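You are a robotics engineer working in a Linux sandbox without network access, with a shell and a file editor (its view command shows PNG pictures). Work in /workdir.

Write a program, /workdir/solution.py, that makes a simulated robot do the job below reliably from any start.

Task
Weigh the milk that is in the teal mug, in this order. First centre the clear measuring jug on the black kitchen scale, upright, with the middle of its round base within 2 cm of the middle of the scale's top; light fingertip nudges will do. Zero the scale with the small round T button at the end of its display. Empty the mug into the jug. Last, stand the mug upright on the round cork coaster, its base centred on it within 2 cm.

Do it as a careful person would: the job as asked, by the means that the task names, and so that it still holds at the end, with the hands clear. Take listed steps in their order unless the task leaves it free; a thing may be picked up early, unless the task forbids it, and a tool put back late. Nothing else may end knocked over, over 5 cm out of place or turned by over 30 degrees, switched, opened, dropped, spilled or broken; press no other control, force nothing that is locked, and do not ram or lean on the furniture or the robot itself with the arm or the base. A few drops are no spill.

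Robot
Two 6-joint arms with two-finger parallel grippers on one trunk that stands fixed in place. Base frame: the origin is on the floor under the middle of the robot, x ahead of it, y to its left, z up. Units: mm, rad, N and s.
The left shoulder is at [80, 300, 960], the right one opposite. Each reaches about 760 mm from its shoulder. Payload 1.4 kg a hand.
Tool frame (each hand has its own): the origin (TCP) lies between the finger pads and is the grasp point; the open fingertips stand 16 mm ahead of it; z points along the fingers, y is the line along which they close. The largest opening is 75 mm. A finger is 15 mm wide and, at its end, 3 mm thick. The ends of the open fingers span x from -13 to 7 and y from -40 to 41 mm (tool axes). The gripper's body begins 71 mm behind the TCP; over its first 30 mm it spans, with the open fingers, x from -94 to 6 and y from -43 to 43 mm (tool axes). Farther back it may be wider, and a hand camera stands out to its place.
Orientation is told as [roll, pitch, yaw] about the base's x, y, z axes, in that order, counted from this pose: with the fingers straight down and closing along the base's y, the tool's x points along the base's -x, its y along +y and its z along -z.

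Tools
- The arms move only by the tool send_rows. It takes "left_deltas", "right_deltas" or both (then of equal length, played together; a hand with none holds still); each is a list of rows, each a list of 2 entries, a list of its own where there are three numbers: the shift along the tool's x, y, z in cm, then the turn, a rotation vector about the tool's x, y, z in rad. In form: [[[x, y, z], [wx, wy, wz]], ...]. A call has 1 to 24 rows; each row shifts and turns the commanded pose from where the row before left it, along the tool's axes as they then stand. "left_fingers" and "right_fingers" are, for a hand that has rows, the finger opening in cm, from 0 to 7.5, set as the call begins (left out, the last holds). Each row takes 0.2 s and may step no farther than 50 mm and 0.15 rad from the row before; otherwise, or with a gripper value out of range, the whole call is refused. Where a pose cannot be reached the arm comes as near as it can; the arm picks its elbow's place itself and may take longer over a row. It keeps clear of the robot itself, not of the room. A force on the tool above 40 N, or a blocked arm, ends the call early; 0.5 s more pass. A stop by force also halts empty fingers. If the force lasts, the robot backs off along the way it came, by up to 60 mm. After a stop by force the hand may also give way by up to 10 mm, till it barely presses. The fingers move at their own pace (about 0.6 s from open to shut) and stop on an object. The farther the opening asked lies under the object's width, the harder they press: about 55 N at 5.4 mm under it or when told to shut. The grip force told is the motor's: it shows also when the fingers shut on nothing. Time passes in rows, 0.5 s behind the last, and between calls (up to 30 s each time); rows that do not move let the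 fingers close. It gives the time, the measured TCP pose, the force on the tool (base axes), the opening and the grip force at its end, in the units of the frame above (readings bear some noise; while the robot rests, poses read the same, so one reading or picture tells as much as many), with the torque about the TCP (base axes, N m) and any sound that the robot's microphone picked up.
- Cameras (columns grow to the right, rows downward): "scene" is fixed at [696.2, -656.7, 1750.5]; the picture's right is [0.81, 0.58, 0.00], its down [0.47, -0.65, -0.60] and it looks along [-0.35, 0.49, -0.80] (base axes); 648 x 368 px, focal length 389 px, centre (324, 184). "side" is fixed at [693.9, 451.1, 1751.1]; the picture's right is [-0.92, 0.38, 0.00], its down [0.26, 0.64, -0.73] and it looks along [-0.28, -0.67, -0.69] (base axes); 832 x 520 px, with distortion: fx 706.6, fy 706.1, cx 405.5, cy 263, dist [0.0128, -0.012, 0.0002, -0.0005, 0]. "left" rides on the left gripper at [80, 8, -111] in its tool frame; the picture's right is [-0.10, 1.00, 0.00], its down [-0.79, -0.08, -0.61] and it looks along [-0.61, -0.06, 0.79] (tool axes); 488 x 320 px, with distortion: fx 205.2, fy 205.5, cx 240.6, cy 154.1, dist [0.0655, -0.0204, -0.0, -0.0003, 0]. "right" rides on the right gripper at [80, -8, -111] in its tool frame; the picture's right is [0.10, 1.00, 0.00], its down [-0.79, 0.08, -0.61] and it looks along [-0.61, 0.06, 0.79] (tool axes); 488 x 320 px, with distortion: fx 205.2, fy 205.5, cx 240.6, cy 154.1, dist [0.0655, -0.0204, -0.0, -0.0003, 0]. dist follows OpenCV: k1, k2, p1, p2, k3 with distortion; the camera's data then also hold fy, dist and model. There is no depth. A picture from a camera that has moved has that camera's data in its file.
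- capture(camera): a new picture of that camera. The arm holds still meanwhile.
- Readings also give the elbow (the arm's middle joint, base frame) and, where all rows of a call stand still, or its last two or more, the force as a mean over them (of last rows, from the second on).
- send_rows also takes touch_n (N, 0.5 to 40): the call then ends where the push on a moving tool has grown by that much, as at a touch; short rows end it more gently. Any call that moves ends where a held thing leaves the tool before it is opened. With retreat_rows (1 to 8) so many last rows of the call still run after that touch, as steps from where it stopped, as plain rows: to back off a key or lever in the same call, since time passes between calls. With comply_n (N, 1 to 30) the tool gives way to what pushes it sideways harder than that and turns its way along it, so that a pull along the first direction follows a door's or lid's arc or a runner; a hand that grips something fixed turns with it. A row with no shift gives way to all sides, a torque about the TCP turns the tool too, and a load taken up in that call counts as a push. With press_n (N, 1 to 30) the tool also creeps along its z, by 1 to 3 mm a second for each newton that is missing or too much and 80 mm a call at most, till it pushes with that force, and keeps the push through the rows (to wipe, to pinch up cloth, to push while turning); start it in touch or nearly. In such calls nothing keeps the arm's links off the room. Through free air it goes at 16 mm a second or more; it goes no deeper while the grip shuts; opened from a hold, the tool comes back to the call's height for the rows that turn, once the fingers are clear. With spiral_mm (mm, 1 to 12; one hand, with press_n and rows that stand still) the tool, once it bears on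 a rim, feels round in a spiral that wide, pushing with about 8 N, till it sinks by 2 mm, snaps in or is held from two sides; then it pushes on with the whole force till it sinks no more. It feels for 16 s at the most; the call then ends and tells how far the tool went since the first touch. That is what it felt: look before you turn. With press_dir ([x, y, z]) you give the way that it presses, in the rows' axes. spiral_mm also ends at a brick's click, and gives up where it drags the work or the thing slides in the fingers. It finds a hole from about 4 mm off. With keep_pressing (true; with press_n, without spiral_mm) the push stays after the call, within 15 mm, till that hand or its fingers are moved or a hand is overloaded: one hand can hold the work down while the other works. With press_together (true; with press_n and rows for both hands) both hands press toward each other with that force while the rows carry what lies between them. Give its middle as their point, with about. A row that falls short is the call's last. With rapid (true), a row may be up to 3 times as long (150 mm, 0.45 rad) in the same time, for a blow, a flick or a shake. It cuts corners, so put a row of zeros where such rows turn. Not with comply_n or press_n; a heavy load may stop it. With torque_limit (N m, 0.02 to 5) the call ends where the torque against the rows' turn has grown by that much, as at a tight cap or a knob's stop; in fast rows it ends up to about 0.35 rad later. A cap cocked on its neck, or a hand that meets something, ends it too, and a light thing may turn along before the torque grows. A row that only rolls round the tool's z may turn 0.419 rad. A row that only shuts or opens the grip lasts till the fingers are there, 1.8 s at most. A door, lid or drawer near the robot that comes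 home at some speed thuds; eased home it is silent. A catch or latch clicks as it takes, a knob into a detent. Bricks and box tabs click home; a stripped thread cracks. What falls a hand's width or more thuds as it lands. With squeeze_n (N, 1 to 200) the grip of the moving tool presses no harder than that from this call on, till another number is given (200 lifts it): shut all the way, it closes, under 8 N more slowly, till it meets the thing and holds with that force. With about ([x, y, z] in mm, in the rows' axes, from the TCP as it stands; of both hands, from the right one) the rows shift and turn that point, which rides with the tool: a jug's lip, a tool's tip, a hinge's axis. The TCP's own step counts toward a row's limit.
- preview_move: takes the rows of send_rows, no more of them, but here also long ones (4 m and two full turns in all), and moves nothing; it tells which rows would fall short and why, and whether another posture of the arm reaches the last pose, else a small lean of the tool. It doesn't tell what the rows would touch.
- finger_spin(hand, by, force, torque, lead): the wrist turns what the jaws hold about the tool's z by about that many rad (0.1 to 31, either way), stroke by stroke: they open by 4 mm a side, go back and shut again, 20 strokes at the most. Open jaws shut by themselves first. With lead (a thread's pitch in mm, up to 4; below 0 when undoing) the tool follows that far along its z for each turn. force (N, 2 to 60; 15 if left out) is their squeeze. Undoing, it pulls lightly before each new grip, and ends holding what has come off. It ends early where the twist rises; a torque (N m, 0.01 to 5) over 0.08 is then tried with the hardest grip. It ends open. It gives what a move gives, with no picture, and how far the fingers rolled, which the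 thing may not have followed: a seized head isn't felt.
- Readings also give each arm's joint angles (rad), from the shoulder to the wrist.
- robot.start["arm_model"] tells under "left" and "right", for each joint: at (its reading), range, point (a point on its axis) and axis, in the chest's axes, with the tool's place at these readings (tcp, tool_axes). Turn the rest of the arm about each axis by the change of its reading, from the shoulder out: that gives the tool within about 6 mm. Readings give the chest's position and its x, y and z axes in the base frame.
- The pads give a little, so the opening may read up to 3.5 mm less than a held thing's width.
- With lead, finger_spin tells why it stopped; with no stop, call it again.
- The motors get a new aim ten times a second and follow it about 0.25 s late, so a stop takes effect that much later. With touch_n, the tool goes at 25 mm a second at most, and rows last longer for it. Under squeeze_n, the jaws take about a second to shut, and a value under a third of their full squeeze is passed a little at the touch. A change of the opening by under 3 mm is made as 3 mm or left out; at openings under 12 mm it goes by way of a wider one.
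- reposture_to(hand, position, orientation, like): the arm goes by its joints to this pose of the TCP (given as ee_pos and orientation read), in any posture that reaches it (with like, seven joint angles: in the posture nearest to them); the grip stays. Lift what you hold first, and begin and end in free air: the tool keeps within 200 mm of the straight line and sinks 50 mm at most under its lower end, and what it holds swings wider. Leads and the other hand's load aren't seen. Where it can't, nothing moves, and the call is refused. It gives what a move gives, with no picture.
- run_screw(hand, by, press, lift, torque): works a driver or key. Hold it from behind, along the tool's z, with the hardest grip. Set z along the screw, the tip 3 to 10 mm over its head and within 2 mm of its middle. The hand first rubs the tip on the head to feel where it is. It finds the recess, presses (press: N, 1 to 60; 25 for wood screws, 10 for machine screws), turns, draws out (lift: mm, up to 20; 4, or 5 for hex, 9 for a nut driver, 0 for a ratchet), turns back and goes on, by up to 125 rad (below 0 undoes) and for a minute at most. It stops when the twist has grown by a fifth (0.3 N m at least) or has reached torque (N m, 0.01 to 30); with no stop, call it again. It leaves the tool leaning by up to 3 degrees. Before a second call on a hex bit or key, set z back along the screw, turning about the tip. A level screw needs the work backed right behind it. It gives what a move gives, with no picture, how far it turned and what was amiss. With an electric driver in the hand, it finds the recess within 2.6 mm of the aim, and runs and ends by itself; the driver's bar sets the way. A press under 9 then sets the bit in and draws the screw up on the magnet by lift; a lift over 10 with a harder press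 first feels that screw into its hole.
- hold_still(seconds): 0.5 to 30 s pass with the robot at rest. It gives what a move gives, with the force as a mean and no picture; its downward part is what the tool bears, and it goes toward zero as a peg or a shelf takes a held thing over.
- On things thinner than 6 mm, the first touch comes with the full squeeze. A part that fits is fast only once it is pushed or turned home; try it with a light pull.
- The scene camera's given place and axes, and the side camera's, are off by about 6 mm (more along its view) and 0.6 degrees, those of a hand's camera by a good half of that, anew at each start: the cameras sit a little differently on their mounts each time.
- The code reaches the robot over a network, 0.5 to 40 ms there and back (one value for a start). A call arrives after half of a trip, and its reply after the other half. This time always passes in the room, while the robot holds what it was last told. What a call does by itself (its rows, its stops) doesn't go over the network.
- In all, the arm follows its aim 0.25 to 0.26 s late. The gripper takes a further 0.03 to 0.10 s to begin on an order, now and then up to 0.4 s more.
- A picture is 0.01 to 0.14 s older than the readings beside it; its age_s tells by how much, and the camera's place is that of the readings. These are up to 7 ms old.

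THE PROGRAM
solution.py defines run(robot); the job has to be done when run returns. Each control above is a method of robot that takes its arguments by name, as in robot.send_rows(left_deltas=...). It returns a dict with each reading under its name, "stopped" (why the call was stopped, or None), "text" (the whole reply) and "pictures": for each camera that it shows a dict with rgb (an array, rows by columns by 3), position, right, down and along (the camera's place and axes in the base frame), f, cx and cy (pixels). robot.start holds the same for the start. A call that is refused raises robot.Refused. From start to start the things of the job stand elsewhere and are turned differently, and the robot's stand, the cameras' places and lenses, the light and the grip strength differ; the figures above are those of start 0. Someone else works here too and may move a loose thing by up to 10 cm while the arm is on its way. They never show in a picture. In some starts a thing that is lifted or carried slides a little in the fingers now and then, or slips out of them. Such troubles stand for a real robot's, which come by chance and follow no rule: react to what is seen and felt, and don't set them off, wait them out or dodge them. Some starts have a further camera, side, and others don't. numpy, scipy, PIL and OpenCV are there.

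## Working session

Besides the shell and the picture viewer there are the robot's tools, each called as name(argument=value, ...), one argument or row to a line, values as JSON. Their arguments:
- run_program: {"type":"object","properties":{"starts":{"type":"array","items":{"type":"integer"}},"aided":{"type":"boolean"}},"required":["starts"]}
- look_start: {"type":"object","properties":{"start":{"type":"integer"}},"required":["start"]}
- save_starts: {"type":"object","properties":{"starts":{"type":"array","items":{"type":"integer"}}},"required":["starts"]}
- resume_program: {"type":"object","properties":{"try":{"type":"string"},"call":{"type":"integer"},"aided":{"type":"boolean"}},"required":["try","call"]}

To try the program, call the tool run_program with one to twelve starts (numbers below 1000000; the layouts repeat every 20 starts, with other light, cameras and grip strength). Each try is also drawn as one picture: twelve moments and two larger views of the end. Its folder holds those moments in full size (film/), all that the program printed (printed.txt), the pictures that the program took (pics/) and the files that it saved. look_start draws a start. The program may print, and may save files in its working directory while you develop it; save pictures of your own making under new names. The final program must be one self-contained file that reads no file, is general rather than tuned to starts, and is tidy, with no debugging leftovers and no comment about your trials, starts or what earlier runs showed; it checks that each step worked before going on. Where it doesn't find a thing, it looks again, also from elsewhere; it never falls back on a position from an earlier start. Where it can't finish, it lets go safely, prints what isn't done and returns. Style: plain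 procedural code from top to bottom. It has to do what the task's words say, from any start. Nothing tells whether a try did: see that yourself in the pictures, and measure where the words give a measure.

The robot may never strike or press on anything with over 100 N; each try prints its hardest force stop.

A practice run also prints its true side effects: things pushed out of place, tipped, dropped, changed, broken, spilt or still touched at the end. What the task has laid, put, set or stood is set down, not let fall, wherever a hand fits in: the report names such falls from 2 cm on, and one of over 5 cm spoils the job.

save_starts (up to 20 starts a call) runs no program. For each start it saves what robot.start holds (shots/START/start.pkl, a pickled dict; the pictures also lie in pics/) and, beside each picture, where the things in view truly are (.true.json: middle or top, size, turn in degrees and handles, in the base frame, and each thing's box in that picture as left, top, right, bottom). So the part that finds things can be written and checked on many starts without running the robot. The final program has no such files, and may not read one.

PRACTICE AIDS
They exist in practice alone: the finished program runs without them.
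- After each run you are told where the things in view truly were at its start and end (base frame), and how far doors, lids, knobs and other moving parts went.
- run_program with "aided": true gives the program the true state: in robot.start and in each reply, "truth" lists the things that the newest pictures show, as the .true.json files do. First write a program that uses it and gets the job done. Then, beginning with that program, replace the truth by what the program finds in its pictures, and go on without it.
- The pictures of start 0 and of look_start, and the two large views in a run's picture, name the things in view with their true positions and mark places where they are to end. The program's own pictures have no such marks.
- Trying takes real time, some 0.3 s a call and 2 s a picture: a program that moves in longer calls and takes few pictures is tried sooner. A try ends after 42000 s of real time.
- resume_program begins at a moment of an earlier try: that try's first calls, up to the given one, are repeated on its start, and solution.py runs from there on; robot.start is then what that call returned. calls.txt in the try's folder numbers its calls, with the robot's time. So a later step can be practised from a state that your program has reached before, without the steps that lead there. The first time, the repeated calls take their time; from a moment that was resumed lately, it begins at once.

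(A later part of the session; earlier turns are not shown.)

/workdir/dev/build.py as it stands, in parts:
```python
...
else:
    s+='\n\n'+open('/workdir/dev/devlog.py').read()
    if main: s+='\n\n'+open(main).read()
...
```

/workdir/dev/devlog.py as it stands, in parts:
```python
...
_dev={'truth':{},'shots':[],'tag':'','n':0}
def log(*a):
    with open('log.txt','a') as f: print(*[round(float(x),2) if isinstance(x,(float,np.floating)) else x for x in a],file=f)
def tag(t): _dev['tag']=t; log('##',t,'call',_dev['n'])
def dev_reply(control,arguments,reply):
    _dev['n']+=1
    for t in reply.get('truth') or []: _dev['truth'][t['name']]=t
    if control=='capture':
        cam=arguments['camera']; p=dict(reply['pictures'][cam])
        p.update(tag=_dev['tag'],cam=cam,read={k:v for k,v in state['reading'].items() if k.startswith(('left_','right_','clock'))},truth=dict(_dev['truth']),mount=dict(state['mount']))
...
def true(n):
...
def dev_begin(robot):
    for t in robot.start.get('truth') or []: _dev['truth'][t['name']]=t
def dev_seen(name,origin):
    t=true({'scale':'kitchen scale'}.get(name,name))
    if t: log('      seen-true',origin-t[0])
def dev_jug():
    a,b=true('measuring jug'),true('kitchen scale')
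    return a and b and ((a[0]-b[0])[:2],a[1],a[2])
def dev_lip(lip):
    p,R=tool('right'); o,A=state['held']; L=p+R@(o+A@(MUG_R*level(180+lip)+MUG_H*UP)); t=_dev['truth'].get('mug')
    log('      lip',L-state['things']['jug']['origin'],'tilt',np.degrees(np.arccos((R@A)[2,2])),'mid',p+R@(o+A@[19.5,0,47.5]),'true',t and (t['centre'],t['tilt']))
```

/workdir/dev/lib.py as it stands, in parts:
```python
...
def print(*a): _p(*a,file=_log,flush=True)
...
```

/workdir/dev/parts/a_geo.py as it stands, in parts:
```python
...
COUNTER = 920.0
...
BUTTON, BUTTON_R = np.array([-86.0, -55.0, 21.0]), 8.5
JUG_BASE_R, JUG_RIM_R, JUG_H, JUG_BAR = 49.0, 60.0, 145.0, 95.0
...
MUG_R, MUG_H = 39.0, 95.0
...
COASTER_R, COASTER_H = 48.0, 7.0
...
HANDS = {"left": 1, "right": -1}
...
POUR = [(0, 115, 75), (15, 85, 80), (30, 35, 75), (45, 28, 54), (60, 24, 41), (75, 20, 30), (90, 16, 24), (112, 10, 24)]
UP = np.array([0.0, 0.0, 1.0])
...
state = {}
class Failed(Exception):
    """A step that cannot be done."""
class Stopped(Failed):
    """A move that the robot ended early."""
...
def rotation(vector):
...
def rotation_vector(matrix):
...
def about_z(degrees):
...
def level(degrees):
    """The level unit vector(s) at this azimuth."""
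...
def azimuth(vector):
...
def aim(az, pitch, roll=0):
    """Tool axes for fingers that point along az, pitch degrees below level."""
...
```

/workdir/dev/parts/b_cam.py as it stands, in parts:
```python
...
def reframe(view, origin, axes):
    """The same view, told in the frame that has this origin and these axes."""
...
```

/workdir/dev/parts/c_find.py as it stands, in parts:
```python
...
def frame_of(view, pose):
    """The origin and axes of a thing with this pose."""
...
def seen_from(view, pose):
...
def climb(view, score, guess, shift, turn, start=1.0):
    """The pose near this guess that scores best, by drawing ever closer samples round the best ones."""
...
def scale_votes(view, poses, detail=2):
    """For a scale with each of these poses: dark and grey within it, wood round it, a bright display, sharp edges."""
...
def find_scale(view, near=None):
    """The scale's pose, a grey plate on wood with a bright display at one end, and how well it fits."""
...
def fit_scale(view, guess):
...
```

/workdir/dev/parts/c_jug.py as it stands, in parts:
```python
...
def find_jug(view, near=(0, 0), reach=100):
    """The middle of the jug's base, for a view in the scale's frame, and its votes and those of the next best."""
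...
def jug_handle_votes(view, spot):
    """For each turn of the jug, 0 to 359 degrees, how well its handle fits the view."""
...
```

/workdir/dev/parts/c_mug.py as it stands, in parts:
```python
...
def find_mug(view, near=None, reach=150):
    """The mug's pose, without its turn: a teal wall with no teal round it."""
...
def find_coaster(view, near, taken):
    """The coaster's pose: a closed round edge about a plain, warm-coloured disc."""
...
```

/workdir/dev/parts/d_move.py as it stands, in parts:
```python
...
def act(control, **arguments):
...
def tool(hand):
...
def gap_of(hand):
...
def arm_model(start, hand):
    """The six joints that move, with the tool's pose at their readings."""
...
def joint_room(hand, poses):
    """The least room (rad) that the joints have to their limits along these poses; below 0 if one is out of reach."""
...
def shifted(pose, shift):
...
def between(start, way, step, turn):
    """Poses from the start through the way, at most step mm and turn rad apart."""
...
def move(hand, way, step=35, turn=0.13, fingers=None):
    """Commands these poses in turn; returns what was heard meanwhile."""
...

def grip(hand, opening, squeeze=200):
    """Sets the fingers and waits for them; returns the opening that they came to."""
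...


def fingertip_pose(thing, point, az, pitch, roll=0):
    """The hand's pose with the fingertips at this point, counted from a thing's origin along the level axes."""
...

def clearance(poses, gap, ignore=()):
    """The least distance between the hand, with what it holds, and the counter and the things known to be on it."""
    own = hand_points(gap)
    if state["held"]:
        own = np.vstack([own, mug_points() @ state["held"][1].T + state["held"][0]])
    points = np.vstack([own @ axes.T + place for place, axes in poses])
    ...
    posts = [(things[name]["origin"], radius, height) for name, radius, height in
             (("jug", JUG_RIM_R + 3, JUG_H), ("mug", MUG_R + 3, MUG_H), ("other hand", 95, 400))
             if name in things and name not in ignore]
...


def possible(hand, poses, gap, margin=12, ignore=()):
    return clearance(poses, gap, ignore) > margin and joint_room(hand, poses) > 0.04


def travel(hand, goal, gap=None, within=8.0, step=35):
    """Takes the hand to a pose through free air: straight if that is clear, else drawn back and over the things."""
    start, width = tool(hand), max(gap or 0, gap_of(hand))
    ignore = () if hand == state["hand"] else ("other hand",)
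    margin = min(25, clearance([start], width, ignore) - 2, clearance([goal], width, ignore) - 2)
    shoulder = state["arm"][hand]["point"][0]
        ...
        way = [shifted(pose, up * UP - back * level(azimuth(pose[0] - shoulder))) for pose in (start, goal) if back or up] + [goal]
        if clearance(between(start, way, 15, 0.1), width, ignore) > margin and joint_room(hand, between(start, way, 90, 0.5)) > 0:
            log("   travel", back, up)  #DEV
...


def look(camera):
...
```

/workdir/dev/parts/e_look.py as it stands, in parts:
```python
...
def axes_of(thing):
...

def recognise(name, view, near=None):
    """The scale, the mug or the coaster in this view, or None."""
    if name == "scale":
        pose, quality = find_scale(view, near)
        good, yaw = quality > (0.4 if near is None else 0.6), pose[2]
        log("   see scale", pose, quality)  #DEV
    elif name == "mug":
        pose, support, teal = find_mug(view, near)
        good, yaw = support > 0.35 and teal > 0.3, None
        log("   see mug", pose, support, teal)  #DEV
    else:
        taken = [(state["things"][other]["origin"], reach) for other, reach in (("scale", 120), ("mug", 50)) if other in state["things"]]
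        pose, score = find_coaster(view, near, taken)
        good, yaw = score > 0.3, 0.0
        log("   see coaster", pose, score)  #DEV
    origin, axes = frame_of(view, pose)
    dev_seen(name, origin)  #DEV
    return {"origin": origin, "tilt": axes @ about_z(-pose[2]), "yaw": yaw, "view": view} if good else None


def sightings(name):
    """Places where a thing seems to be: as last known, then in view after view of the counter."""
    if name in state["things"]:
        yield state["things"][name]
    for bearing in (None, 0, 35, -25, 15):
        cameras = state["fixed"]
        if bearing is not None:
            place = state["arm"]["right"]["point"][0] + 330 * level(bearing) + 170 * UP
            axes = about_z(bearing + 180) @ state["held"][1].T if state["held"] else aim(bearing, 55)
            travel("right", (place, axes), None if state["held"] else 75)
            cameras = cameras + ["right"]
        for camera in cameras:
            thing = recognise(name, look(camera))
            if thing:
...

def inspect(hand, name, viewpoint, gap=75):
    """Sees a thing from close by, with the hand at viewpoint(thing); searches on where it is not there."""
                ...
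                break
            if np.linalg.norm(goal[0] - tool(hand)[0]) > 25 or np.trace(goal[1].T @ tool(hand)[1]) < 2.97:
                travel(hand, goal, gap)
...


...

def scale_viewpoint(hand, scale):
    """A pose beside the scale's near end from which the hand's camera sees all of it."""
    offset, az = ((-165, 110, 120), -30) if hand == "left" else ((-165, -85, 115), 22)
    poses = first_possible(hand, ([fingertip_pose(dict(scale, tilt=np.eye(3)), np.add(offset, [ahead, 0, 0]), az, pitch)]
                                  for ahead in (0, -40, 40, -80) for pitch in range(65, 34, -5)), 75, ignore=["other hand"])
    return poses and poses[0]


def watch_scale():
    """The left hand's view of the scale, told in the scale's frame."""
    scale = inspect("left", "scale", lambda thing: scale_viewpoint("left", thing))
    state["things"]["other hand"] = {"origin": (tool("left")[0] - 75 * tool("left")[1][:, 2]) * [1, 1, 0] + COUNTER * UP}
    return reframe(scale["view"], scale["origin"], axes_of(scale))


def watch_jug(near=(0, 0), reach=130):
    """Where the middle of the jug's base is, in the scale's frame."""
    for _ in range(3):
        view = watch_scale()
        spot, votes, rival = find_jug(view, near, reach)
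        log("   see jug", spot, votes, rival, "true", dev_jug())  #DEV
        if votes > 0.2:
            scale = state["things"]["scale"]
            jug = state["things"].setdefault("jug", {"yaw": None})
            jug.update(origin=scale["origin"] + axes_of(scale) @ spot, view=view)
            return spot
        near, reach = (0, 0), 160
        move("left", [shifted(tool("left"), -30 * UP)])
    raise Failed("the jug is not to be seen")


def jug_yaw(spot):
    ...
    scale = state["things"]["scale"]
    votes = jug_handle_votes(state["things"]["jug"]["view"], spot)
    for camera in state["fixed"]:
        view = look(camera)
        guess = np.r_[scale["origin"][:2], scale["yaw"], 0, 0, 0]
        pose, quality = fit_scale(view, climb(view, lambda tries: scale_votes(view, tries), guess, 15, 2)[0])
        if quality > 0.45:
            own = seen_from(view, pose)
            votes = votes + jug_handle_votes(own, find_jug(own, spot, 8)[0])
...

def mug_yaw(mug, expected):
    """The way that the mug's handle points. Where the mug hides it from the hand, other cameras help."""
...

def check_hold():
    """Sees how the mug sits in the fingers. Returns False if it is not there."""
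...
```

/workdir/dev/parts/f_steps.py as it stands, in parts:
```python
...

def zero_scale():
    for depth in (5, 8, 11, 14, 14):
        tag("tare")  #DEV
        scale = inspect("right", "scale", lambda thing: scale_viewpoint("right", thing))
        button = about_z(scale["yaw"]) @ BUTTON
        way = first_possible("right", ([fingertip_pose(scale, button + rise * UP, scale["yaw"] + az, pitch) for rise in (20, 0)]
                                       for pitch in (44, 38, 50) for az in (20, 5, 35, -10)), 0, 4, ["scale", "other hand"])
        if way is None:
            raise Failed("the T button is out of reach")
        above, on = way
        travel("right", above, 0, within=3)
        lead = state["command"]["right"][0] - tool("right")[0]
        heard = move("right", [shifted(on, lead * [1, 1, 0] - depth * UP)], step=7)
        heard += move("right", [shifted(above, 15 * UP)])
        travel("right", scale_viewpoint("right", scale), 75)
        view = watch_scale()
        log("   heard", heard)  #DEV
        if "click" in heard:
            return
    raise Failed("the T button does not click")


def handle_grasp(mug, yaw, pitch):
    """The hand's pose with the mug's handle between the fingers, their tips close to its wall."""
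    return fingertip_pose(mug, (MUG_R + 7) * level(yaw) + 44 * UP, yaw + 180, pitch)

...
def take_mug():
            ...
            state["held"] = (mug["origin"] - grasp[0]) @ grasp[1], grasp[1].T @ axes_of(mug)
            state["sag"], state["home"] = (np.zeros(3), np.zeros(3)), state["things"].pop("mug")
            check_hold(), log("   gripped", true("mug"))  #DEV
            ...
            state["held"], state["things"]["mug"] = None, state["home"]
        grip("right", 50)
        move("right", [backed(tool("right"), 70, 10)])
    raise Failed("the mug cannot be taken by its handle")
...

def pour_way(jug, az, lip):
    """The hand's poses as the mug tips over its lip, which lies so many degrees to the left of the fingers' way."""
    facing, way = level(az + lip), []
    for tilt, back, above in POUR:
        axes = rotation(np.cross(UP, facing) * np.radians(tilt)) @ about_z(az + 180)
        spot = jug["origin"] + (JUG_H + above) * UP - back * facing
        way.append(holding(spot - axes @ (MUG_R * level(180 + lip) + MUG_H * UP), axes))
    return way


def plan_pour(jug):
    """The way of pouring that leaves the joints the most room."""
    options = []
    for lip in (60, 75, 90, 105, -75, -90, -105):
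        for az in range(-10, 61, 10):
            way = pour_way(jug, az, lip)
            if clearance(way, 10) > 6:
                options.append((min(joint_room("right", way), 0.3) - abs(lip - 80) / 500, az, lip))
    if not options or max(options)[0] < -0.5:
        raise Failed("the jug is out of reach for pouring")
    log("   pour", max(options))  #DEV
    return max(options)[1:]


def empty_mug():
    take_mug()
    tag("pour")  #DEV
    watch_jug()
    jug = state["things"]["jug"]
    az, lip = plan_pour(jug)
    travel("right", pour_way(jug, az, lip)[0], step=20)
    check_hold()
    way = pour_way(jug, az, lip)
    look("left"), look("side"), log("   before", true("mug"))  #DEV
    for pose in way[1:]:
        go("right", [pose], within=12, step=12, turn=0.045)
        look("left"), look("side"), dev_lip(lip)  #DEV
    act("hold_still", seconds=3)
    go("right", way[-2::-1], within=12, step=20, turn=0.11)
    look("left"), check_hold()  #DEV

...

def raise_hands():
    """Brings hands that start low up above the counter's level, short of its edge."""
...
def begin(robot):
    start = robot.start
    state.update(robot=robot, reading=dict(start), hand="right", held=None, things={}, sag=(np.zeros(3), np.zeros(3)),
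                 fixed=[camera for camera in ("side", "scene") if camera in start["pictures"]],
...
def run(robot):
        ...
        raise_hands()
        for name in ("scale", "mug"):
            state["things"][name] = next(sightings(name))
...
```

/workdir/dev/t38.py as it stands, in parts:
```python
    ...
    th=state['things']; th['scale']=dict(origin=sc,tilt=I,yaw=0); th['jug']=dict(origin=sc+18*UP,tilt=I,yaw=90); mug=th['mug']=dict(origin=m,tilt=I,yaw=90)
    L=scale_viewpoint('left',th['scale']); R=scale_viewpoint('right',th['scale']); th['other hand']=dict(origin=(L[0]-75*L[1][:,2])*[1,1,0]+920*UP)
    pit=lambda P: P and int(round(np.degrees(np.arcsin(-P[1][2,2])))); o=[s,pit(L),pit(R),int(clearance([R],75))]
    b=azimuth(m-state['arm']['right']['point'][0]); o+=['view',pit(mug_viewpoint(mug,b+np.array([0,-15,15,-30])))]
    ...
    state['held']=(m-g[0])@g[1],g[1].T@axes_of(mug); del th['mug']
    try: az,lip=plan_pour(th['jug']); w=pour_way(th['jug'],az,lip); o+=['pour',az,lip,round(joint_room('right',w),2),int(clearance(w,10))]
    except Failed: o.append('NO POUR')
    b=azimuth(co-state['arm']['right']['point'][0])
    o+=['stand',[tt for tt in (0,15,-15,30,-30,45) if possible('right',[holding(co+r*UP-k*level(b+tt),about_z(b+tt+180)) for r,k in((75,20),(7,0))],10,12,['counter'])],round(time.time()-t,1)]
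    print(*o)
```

View /tmp/a.png

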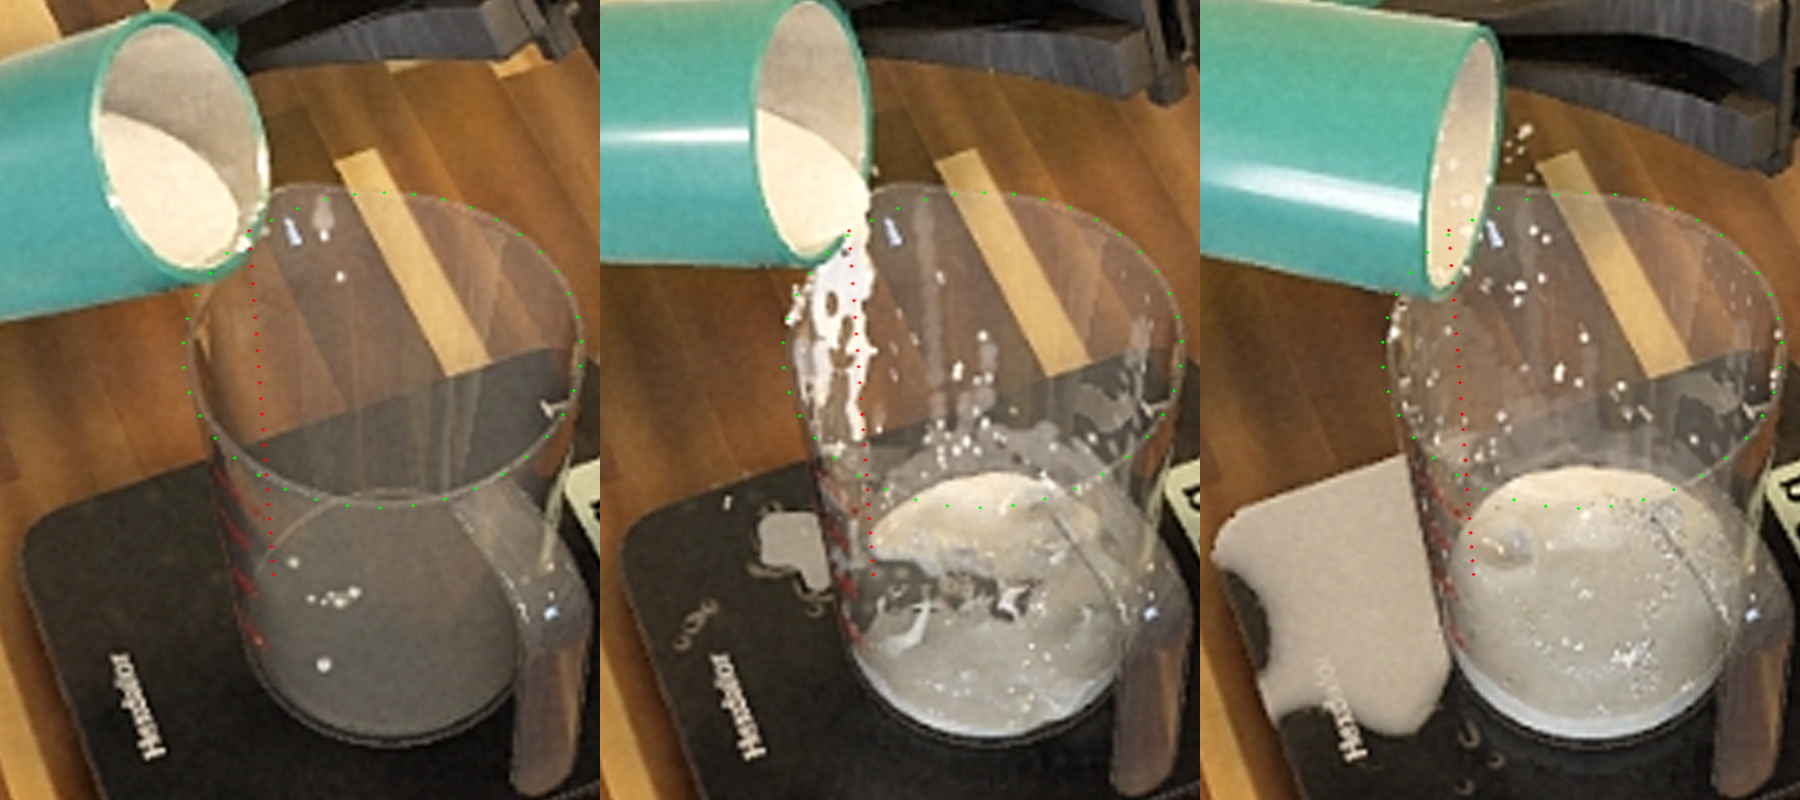

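```bash
cd /workdir/dev; cat > t40.py <<'E'
from per import *
import per
sh=shots('009_start0'); print(sh[-1]['truth']['mug']); 
d,T=start(0); state.update(arm={h:arm_model(d,h) for h in HANDS},hand='right',held=None,things={}); I=np.eye(3)
print(state['arm']['right']['range'])
per.POUR=[(0, 100, 100), (15, 55, 100), (30, 20, 84), (45, 6, 66), (60, -2, 50), (75, -6, 34), (90, -6, 22), (112, -6, 20)]
def led(p,k=1):
    az=azimuth(p[1][:,2]); return p[0]+k*50*UP, rotation(-np.cross(UP,level(az))*np.radians(9*k))@p[1]
for pitch in (30,26):
  g=handle_grasp(dict(origin=np.zeros(3),tilt=I),180,pitch); state['held']=(-g[0]@g[1],g[1].T@about_z(180))
  for sc in ([650,0],[600,-50],[500,0],[500,-50],[500,-150]):
    jug=dict(origin=np.r_[sc,938.],yaw=95); state['things']=dict(jug=jug); res=[]
    for lip in (45,60,75,90,105,120,-75,-90,-105,-120):
        for az in range(-20,71,10):
            w=pour_way(jug,az,lip); c=clearance(w,10)
            r=[joint_room('right',[led(p)]) for p in w]; r0=joint_room('right',w[2:])
            res.append((round(min(r[2:]),2),round(min(r[:2]),2),round(r0,2),az,lip,int(c)))
    res=[r for r in res if r[-1]>0]; res.sort(reverse=True); print(pitch,sc,*[tuple(map(float,r[:3]))+r[3:] for r in res[:4]])
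E
OMP_NUM_THREADS=1 python t40.py
```

```text
{'name': 'mug', 'centre': [425.0, -436.0, 1035.0], 'size': [117.0, 78.0, 95.0], 'yaw': 162.0, 'tilt': 5, 'foot_top_z': [983.0, 1088.0], 'handles': [[376.0, -420.0, 1046.0]]}
[[-2.6 -1.5  0.  -1.5  0.  -2.1]
 [ 3.   2.1  3.1  1.5  3.1  2.1]]
30 [650, 0] (0.3, -1.0, 0.3, 40, 105, 4) (0.3, -1.0, 0.28, 10, -105, 4) (0.23, -1.0, 0.24, 20, -105, 4) (0.18, -1.0, 0.2, 30, 105, 4)
30 [600, -50] (0.21, -1.0, 0.19, 60, 90, 6) (0.21, -1.0, 0.19, -10, -90, 6) (0.15, -1.0, 0.21, 40, 105, 4) (0.15, -1.0, 0.21, 30, 105, 4)
30 [500, 0] (0.31, -1.0, 0.24, -10, -90, 6) (0.22, -1.0, 0.19, 70, 90, 6) (0.21, -1.0, 0.18, 0, -90, 6) (0.13, -1.0, 0.14, 60, 90, 6)
30 [500, -50] (0.38, -1.0, 0.28, -20, -90, 6) (0.27, -1.0, 0.22, 70, 90, 6) (0.26, -1.0, 0.22, -10, -90, 6) (0.17, -1.0, 0.16, 60, 90, 6)
30 [500, -150] (0.37, -1.0, 0.3, 70, 90, 6) (0.29, -1.0, 0.23, 60, 90, 6) (0.26, -1.0, 0.22, -20, -90, 6) (0.18, -1.0, 0.17, 50, 90, 6)
26 [650, 0] (0.31, -1.0, 0.31, 40, 105, 4) (0.3, -1.0, 0.35, 10, -105, 4) (0.3, -1.0, 0.34, 50, 105, 4) (0.26, -1.0, 0.25, 20, -105, 4)
26 [600, -50] (0.23, -1.0, 0.19, 60, 90, 6) (0.23, -1.0, 0.19, -10, -90, 6) (0.16, 0.34, 0.23, 20, -105, 4) (0.16, 0.31, 0.23, 30, 105, 4)
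26 [500, 0] (0.33, -1.0, 0.24, -10, -90, 6) (0.24, -1.0, 0.19, 70, 90, 6) (0.24, -1.0, 0.12, -20, -90, 6) (0.23, -1.0, 0.19, 0, -90, 6)
26 [500, -50] (0.4, -1.0, 0.28, -20, -90, 6) (0.29, -1.0, 0.22, 70, 90, 6) (0.28, -1.0, 0.22, -10, -90, 6) (0.19, -1.0, 0.17, 60, 90, 6)
26 [500, -150] (0.38, -1.0, 0.3, 70, 90, 6) (0.31, -1.0, 0.23, 60, 90, 6) (0.28, -1.0, 0.22, -20, -90, 6) (0.21, 0.47, 0.18, 50, 90, 6)
```

```bash
cd /workdir/dev; python - <<'E'
def sub(f,a,b):
    s=open(f).read(); assert a in s,(f,a); open(f,'w').write(s.replace(a,b,1))
def cut(f,a,b,new):
    s=open(f).read(); i=s.index(a); j=s.index(b,i) if b else len(s); open(f,'w').write(s[:i]+new+s[j:])
A,D,E,F=['parts/'+n for n in('a_geo.py','d_move.py','e_look.py','f_steps.py')]
cut(A,'POUR = ','UP = np','POUR = [(30, 30, 100), (45, 10, 72), (60, 0, 54), (75, -5, 36), (90, -5, 24), (112, -5, 22)]\n')
cut(D,'def go(','def grip(','''def led(way, share=1.0):
    """The commands that bring the sagging, loaded arm to these poses."""
    lead, twist = state["sag"]
    rise = lambda axes: about_z(azimuth(axes[:, 2]))
    return [(place + share * lead, rotation(share * rise(axes) @ twist) @ axes) for place, axes in way]


def go(hand, way, within=3.0, **options):
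    """Moves along the way, then makes up for what the soft joints leave to go; a load's sag is kept in mind."""
    goal, goal_axes = way[-1]
    loaded = hand == "right" and state["held"]
    if not loaded:
        kept, state["sag"] = state["sag"], (np.zeros(3), np.zeros(3))
    for _ in range(4):
        move(hand, led(way), **options)
        place, axes = tool(hand)
        miss, skew = goal - place, rotation_vector(goal_axes @ axes.T) @ about_z(azimuth(goal_axes[:, 2]))
        log("      miss", miss, np.degrees(skew), "lead", state["sag"][0], np.degrees(state["sag"][1])) if loaded else 0  #DEV
        if max(np.linalg.norm(miss), 120 * np.linalg.norm(skew)) < within:
            break
        limit, (lead, twist), way = 80 if loaded else 15, state["sag"], way[-1:]
        state["sag"] = np.clip(lead + miss, -limit, limit), np.clip(twist + skew, -limit / 280, limit / 280)
    if not loaded:
        state["sag"] = kept


''')
# cleaner: pass the sag explicitly
cut(D,'def led(','def grip(','''def led(way, sag):
    """The commands that bring an arm with this sag (a shift, and a turn told from the fingers' azimuth) to these poses."""
    return [(place + sag[:3], rotation(about_z(azimuth(axes[:, 2])) @ sag[3:] / 200) @ axes) for place, axes in way]


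def go(hand, way, within=3.0, **options):
    """Moves along the way, then makes up for what the soft joints leave to go; a load's sag is kept in mind."""
    goal, goal_axes = way[-1]
    loaded = hand == "right" and state["held"]
    sag, limit = (state["sag"], 80) if loaded else (np.zeros(6), 15)
    for _ in range(4):
        move(hand, led(way, sag), **options)
        place, axes = tool(hand)
        miss = np.r_[goal - place, 200 * rotation_vector(goal_axes @ axes.T) @ about_z(azimuth(goal_axes[:, 2]))]
        log("      miss", miss, "sag", sag) if loaded else 0  #DEV
        if max(np.linalg.norm(miss[:3]), 0.6 * np.linalg.norm(miss[3:])) < within:
            break
        sag[:], way = np.clip(sag + miss, -limit, limit), way[-1:]


''')
sub(D,'ignore = () if hand == state["hand"] else ("other hand",)','ignore = () if hand == "right" else ("other hand",)')
sub(D,'''def clearance(poses, gap, ignore=()):''','''def clearance(hand, poses, gap, ignore=()):''')
sub(D,'''    if state["held"]:
        own =''','''    if hand == "left":
        ignore = [*ignore, "left hand"]
    elif state["held"]:
        own =''')
sub(D,'("other hand", 95, 400)','("left hand", 95, 400)')
sub(D,'return clearance(poses, gap, ignore) > margin','return clearance(hand, poses, gap, ignore) > margin')
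sub(D,'''    ignore = () if hand == "right" else ("other hand",)\n''','')
sub(D,'clearance([start], width, ignore) - 2, clearance([goal], width, ignore) - 2','clearance(hand, [start, goal], width) - 2')
sub(D,'clearance(between(start, way, 15, 0.1), width, ignore)','clearance(hand, between(start, way, 15, 0.1), width)')

cut(E,'def recognise','def inspect','''def recognise(name, view, near=None):
    """The scale, the mug or the coaster in this view, or None."""
    if name == "scale":
        pose, score = find_scale(view, near)
        good, yaw = score > (0.4 if near is None else 0.6), pose[2]
    elif name == "mug":
        pose, score, teal = find_mug(view, near)
        good, yaw = score > 0.35 and teal > 0.3, None
    else:
        taken = [(state["things"][other]["origin"], reach) for other, reach in (("scale", 120), ("mug", 50)) if other in state["things"]]
        pose, score = find_coaster(view, near, taken)
        good, yaw = score > 0.3, 0.0
    origin, axes = frame_of(view, pose)
    dev_seen(name, origin, pose, score)  #DEV
    return {"origin": origin, "tilt": axes @ about_z(-pose[2]), "yaw": yaw, "view": view, "score": score} if good else None


def sightings(name):
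    """Places where a thing seems to be: as last known, then in view after view of the counter."""
    if name in state["things"]:
        yield state["things"][name]
    for bearing in (None, 0, 35, -25, 15):
        cameras = state["fixed"]
        if bearing is not None:
            place = state["arm"]["right"]["point"][0] + 330 * level(bearing) + 170 * UP
            axes = about_z(bearing + 180) @ state["held"][1].T if state["held"] else aim(bearing, 55)
            travel("right", (place, axes), None if state["held"] else 75)
            cameras = cameras + ["right"]
        seen = [recognise(name, look(camera)) for camera in cameras]
        yield from sorted(filter(None, seen), key=lambda thing: -thing["score"])


''')
sub(E,'> 25 or np.trace','> (45 if hand == "left" else 20) or np.trace')
cut(E,'def scale_viewpoint','def watch_jug','''def scale_viewpoint(hand, scale):
    """A pose beside the scale's near end from which the hand's camera sees all of it."""
    offset, az, steepest = ((-165, 110, 150), -30, 48) if hand == "left" else ((-165, -85, 115), 22, 60)
    upright = dict(scale, tilt=np.eye(3))
    poses = first_possible(hand, ([fingertip_pose(upright, np.add(offset, [ahead, 0, 0]), az, pitch)]
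                                  for ahead in (0, -40, 40, -80) for pitch in range(steepest, 34, -5)), 75)
    return poses and poses[0]


def watch_scale():
    """The left hand's view of the scale, told in the scale's frame."""
    scale = inspect("left", "scale", lambda thing: scale_viewpoint("left", thing))
    place, axes = tool("left")
    state["things"]["left hand"] = {"origin": (place - 75 * axes[:, 2]) * [1, 1, 0] + COUNTER * UP}
    return reframe(scale["view"], scale["origin"], axes_of(scale))


def fixed_views():
    """New views from those fixed cameras that see the scale, told in the scale's frame."""
    scale, views = state["things"]["scale"], []
    for view in map(look, state["fixed"]):
        guess = np.r_[scale["origin"][:2], scale["yaw"], 0, 0, 0]
        pose, quality = fit_scale(view, climb(view, lambda tries: scale_votes(view, tries), guess, 15, 2)[0])
        log("   fixed", pose, quality)  #DEV
        if quality > 0.45:
            views.append(seen_from(view, pose))
    return views


''')
cut(E,'    scale = state["things"]["scale"]\n    votes = jug_handle','def mug_yaw','''    votes = jug_handle_votes(state["things"]["jug"]["view"], spot)
    for view in fixed_views():
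        votes = votes + jug_handle_votes(view, find_jug(view, spot, 8)[0])
    return state["things"]["scale"]["yaw"] + np.argmax(votes)


''')
cut(E,'def check_hold',None,'''def mug_offset(view, origin, axes, reach, slack):
    """The shift and turn of a lifted mug from this expected pose, in its own axes, and whether the fit is good."""
    view = reframe(view, origin - axes @ (COUNTER * UP), axes)
    view.update(pivot=(COUNTER + 55) * UP + [55, 0, 0], slack=slack)
    pose, support, teal = find_mug(view, (0, 0), reach)
    log("   mug offset", pose, support, teal)  #DEV
    shift, turn = frame_of(view, pose)
    return shift - COUNTER * UP, turn, support > 0.35 and teal > 0.3


def held_mug():
    """The origin and axes of the mug in the right hand."""
    (place, axes), (origin, own) = tool("right"), state["held"]
    return place + axes @ origin, axes @ own


def check_hold():
    """Sees how the mug sits in the fingers, as it may have slid."""
    if gap_of("right") < 3:
        raise Stopped("the mug has left the fingers")
    shift, turn, good = mug_offset(look("right"), *held_mug(), 14, (6, 4))
    if good:
        origin, axes = state["held"]
        state["held"] = origin + axes @ shift, axes @ turn


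def reading_error():
    """How far the held mug lies from where the readings put it, by the cameras that see both it and the scale."""
    views = [watch_scale()] + fixed_views()
    scale, (origin, axes) = state["things"]["scale"], held_mug()
    origin, axes = (origin - scale["origin"]) @ about_z(scale["yaw"]), about_z(-scale["yaw"]) @ axes
    weights, moment = np.eye(3) / 15 ** 2, np.zeros(3)
    for view in views:
        shift, turn, good = mug_offset(view, origin, axes, 35, (12, 2))
        if good:
            error = axes @ (shift + (turn - np.eye(3)) @ UP * MUG_H / 2)
            ray = origin + axes @ UP * MUG_H / 2 + error - view["position"]
            depth = np.outer(ray, ray) / (ray @ ray)
            weight = (np.eye(3) - depth) / 3 ** 2 + depth / (0.05 * np.linalg.norm(ray)) ** 2
            weights, moment = weights + weight, moment + weight @ error
            log("      error", error)  #DEV
    return about_z(scale["yaw"]) @ np.linalg.solve(weights, moment)
''')

cut(F,'def zero_scale','def handle_grasp','''def zero_scale():
    for aside in ((0, 0), (-8, 0), (0, -9), (0, 9), (8, 0)):
        tag("tare")  #DEV
        scale = inspect("right", "scale", lambda thing: scale_viewpoint("right", thing))
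        button = about_z(scale["yaw"]) @ (BUTTON + [*aside, 0])
        way = first_possible("right", ([fingertip_pose(scale, button + rise * UP, scale["yaw"] + az, pitch) for rise in (22, 0)]
                                       for pitch in (44, 38, 50) for az in (20, 5, 35, -10)), 0, 4, ["scale", "left hand"])
        if way is None:
            raise Failed("the T button is out of reach")
        above, on = way
        travel("right", above, 0, within=4)
        heard = ""
        for depth in (12, 22, 34, 48):
            if "click" not in heard:
                heard += move("right", [backed(on, 0.25 * (depth - 8), -depth)], step=7)
        heard += move("right", [shifted(above, 15 * UP)], step=15)
        travel("right", scale_viewpoint("right", scale), 75)
        view = watch_scale()
        log("   heard", heard)  #DEV
        if "click" in heard:
            return
    raise Failed("the T button does not click")


''')
cut(F,'            state["sag"], state["home"]','        grip("right", 50)\n        move','''            state["sag"], state["home"] = np.array([0.0, 0, 15, 0, -12, 0]), state["things"].pop("mug")
            go("right", [shifted(grasp, 40 * UP)], within=8, step=12)
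            log("   lifted", true("mug"))  #DEV
            return check_hold()
''')
cut(F,'def pour_way','def raise_hands','''def pour_way(jug, az, lip):
    """The hand's poses as the mug comes over the jug and tips over its lip, so many degrees left of the fingers' way."""
    facing, rim, upright = level(az + lip), jug + JUG_H * UP, about_z(az + 180)
    way = [holding(rim + 25 * UP - 100 * level(az) - 50 * facing, upright)]
    for tilt, back, above in POUR:
        axes = rotation(np.cross(UP, facing) * np.radians(tilt)) @ upright
        way.append(holding(rim + above * UP - back * facing - axes @ (MUG_R * level(180 + lip) + MUG_H * UP), axes))
    return way


def plan_pour(jug):
    """The way of pouring that leaves the joints the most room."""
    options = []
    for lip in (60, 75, 90, 105):
        for az in range(-10, 71, 10):
            way = pour_way(jug, az, lip)
            way = between(way[0], way[1:], 50, 0.3)
            if clearance("right", way, 10) > 3:
                room = joint_room("right", [pour_way(jug, az, lip)[0]] + led(way, 1.3 * state["sag"]))
                options.append((min(room, 0.25) - abs(lip - 85) / 500 - abs(az - 35) / 1000, room, az, lip))
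    if not options or max(options)[1] < 0.03:
        raise Failed("the jug is out of reach for pouring")
    log("   pour", np.array(max(options)) * [100, 100, 1, 1])  #DEV
    return max(options)[2:]


def empty_mug():
    if not state["held"]:
        take_mug()
    tag("pour")  #DEV
    spot = watch_jug()
    az, lip = plan_pour(state["things"]["jug"]["origin"])
    travel("right", pour_way(state["things"]["jug"]["origin"], az, lip)[0], step=20)
    check_hold()
    go("right", pour_way(state["things"]["jug"]["origin"], az, lip)[1:2], within=8, step=15, turn=0.07)
    error = reading_error()
    scale = state["things"]["scale"]
    way = pour_way(scale["origin"] + about_z(scale["yaw"]) @ watch_jug(spot) - error, az, lip)
    log("   error", error), dev_lip(lip)  #DEV
    go("right", way[2:3], within=5, step=12, turn=0.05)
    state["dev"] = way, lip; tag("tip")  #DEV
    tip_mug(way, lip)


def tip_mug(way, lip):
    look("side"), dev_lip(lip)  #DEV
    lighter = [led([pose], share * state["sag"])[0] for pose, share in zip(way[3:], (1, 0.85, 0.65, 0.6))]
    move("right", lighter, step=15, turn=0.05)
    look("side"), dev_lip(lip)  #DEV
    state["sag"] *= 0.6
    act("hold_still", seconds=3)
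    look("side"), dev_lip(lip)  #DEV
    go("right", way[-2::-1], within=10, step=20, turn=0.11)
    watch_scale()  #DEV
    check_hold()


def upright(thing, az, rise, back=0):
    """The hand's pose that holds the mug upright over a thing."""
    return holding(thing["origin"] + thing["tilt"] @ (rise * UP - back * level(az)), thing["tilt"] @ about_z(az + 180))


def carrying_viewpoint(thing, rise, back):
    """A pose with the mug before and above a place where the hand can also set it down."""
    bearing, thing = azimuth(thing["origin"] - state["arm"]["right"]["point"][0]), dict(thing, tilt=np.eye(3))
    poses = first_possible("right", ([upright(thing, bearing + turn, rise, back), upright(thing, bearing + turn, COASTER_H)]
                                     for turn in (0, 15, -15, 30, -30, 45)), 10, 12, ["counter"])
    return poses and poses[0]


def set_down(thing, height):
    """Stands the mug on a thing of this height, lets go and draws back."""
    az = azimuth(tool("right")[1][:, 2])
    go("right", [upright(thing, az, height + 18)], within=4, step=15)
    look("right"), log("   over", true("mug"), true("coaster"))  #DEV
    on = upright(thing, az, height - 2)
    move("right", led([shifted(on, -8 * UP)], state["sag"]) + [on], step=6)
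    look("right"), look("side"), log("   on", true("mug"))  #DEV
    state["held"] = None
    grip("right", 50)
    move("right", [backed(on, 50, 6), backed(on, 80, 45)], step=20)
    state["things"]["mug"] = dict(thing, yaw=az + 180)
    look("right"), look("side"), log("   left", true("mug"))  #DEV


def stand_mug():
    tag("stand")  #DEV
    inspect("right", "coaster", lambda thing: carrying_viewpoint(thing, 80, 80), None)
    check_hold()
    coaster = inspect("right", "coaster", lambda thing: carrying_viewpoint(thing, 50, 35), None)
    set_down(coaster, COASTER_H)


''')
sub(F,'hand="right", held=None, things={}, sag=(np.zeros(3), np.zeros(3)),','held=None, things={},')
sub(F,'for name in ("scale", "mug"):','for name in ("scale", "mug", "coaster"):')
s=open('devlog.py').read()
s=s.replace("""def tag(t): _dev['tag']=t; log('##',t,'call',_dev['n'])""","""def tag(t):
    _dev['tag']=t; log('##',t,'call',_dev['n'])
    strip=lambda x:{k:strip(v) for k,v in x.items() if k not in('view','robot','pictures')} if isinstance(x,dict) else x
    _pk.dump(strip(state),open('state%d.pkl'%_dev['n'],'wb'))
def dev_restore(robot,run,n):
    state.update(_pk.load(open('/workdir/runs/%s/state%d.pkl'%(run,n),'rb'))); state['robot']=robot; _dev['n']=n; dev_begin(robot)""")
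i=s.index('def dev_seen'); j=s.index('def dev_jug')
s=s[:i]+"""def dev_seen(name,origin,pose,score):
    t=true({'scale':'kitchen scale'}.get(name,name))
    log('   see',name,pose,score,'-true',t and origin-t[0])
"""+s[j:]
i=s.index('def dev_lip')
s=s[:i]+"""def dev_lip(lip):
    o,A=held_mug(); L=o+A@(MUG_R*level(180+lip)+MUG_H*UP); t=_dev['truth'].get('mug'); j=true('measuring jug')
    if t and j:
        e=t['centre']-(o+A@[19.5,0,47.5]); log('      true lip',L+e-j[0]-JUG_H*UP,'tilt',t['tilt'],'true-believed',e,'jug true-believed',j[0]-state['things']['jug']['origin'])
"""
open('devlog.py','w').write(s)
s=open('t38.py').read()
s=s.replace("hand='right',","sag=np.array([0,0,42.,0,-29,0]),").replace("'other hand'","'left hand'").replace("clearance([R]","clearance('right',[R]").replace("clearance(w,","clearance('right',w,").replace("plan_pour(th['jug'])","plan_pour(th['jug']['origin'])").replace("pour_way(th['jug'],","pour_way(th['jug']['origin'],").replace("round(joint_room('right',w),2)","round(joint_room('right',led(w,1.3*state['sag'])),2),round(joint_room('right',led(w,.5*state['sag'])),2)")
s=s.replace("o+=['stand',[tt for tt in (0,15,-15,30,-30,45) if possible('right',[holding(co+r*UP-k*level(b+tt),about_z(b+tt+180)) for r,k in((75,20),(7,0))],10,12,['counter'])],round(time.time()-t,1)]","v=carrying_viewpoint(dict(origin=co),80,80); o+=['stand',v and round(azimuth(v[1][:,2])-b)]")
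open('t38.py','w').write(s)
E
OMP_NUM_THREADS=1 python t38.py | cut -d' ' -f1-4,12-; python build.py
```

```text
0 48 60 79 grasp 150.0 pour 60 90 0.18 0.17 16 stand 0
1 48 60 79 grasp 170.0 pour 60 90 0.18 0.17 16 stand 0
2 48 60 79 grasp 170.0 pour 60 90 0.18 0.17 16 stand 0
3 48 60 79 grasp 170.0 pour 50 90 0.15 0.15 16 stand 0
4 48 60 79 grasp 160.0 pour 60 90 0.18 0.17 16 stand 0
5 48 60 79 grasp 160.0 pour 50 90 0.19 0.18 16 stand 0
6 48 60 79 grasp 160.0 pour 40 105 0.18 -1.0 15 stand 0
7 48 60 79 grasp 170.0 pour 50 90 0.12 0.13 16 stand 0
8 48 60 79 grasp 170.0 pour 60 90 0.13 0.14 16 stand 0
9 48 60 79 grasp 170.0 pour 60 90 0.18 0.17 16 stand 0
10 48 60 79 (-10, 1, 28, 40) 42 grasp 170.0 pour 40 105 0.18 -1.0 15 stand 0
11 48 60 79 grasp 170.0 pour 60 90 0.18 0.17 16 stand 0
12 48 60 79 grasp 170.0 pour 60 90 0.18 0.17 16 stand 0
13 48 60 79 grasp 160.0 pour 60 90 0.18 0.17 16 stand 0
14 48 60 79 grasp 170.0 pour 60 90 0.18 0.17 16 stand 0
15 48 60 79 grasp 160.0 pour 50 90 0.19 0.18 16 stand 0
16 48 60 79 grasp 170.0 pour 60 90 0.13 0.14 16 stand 0
17 48 60 79 grasp 170.0 pour 60 90 0.18 0.17 16 stand 0
18 48 60 79 grasp 170.0 pour 60 90 0.2 0.19 16 stand 0
19 48 60 79 grasp 170.0 pour 60 90 0.18 0.17 16 stand 0
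1204 lines
```

run_program(
  starts=[0],
  aided=true,
)

```text
start 0: the program ran to its end; ended at 187 s after 161 calls; force stops 0; side effects: none; picture: runs/010_start0/film.png
truly, at the start (base frame, mm): measuring jug middle [538.0, -80.0, 1010.0], turned 90.0 degrees; kitchen scale middle [500.0, -50.0, 929.0], turned -90.0 degrees; kitchen scale tare button middle [414.0, -105.0, 939.0], slid to -0.0 (shut 0.0, open 2.0); mug middle [671.0, -333.0, 968.0], turned 90.0 degrees; coaster middle [455.0, -448.0, 923.0], turned -10.0 degrees; jerky pouch middle [465.0, -705.0, 1020.0], turned -180.0 degrees; mints pouch middle [450.0, -750.0, 1017.0], turned -180.0 degrees; wooden catch-all bowl middle [465.0, -750.0, 970.0], turned 90.0 degrees; baking cabinet drawer middle [582.0, 385.0, 774.0], slid to 0.0 (shut 0.0, open 385.0); trail mix pouch middle [485.0, -795.0, 1035.0], turned -180.0 degrees; linen cabinet top drawer middle [582.0, -460.0, 774.0], slid to 0.0 (shut 0.0, open 385.0); sponge middle [660.0, 60.0, 934.0]
truly, at the end (base frame, mm): measuring jug middle [497.0, -33.0, 1010.0], turned 96.0 degrees; kitchen scale middle [500.0, -50.0, 929.0], turned -90.0 degrees; kitchen scale tare button middle [414.0, -105.0, 939.0], slid to -0.0 (shut 0.0, open 2.0); mug middle [446.0, -448.0, 975.0], turned 160.0 degrees; coaster middle [455.0, -448.0, 923.0], turned -10.0 degrees; jerky pouch middle [465.0, -705.0, 1020.0], turned -180.0 degrees; sponge middle [660.0, 60.0, 934.0]; mints pouch middle [450.0, -750.0, 1017.0], turned -180.0 degrees; wooden catch-all bowl middle [465.0, -750.0, 970.0], turned 90.0 degrees; trail mix pouch middle [485.0, -795.0, 1035.0], turned -180.0 degrees
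truly, parts that move: kitchen scale tare button slides from 0 (shut) to 2 (open) mm: -0 at the start, -0 to 1.2 on the way, -0 at the end; baking cabinet drawer slides from 0 (shut) to 385 (open) mm: 0 at the start, 0 to 0 on the way, 0 at the end; linen cabinet top drawer slides from 0 (shut) to 385 (open) mm: 0 at the start, 0 to 0 on the way, 0 at the end
```

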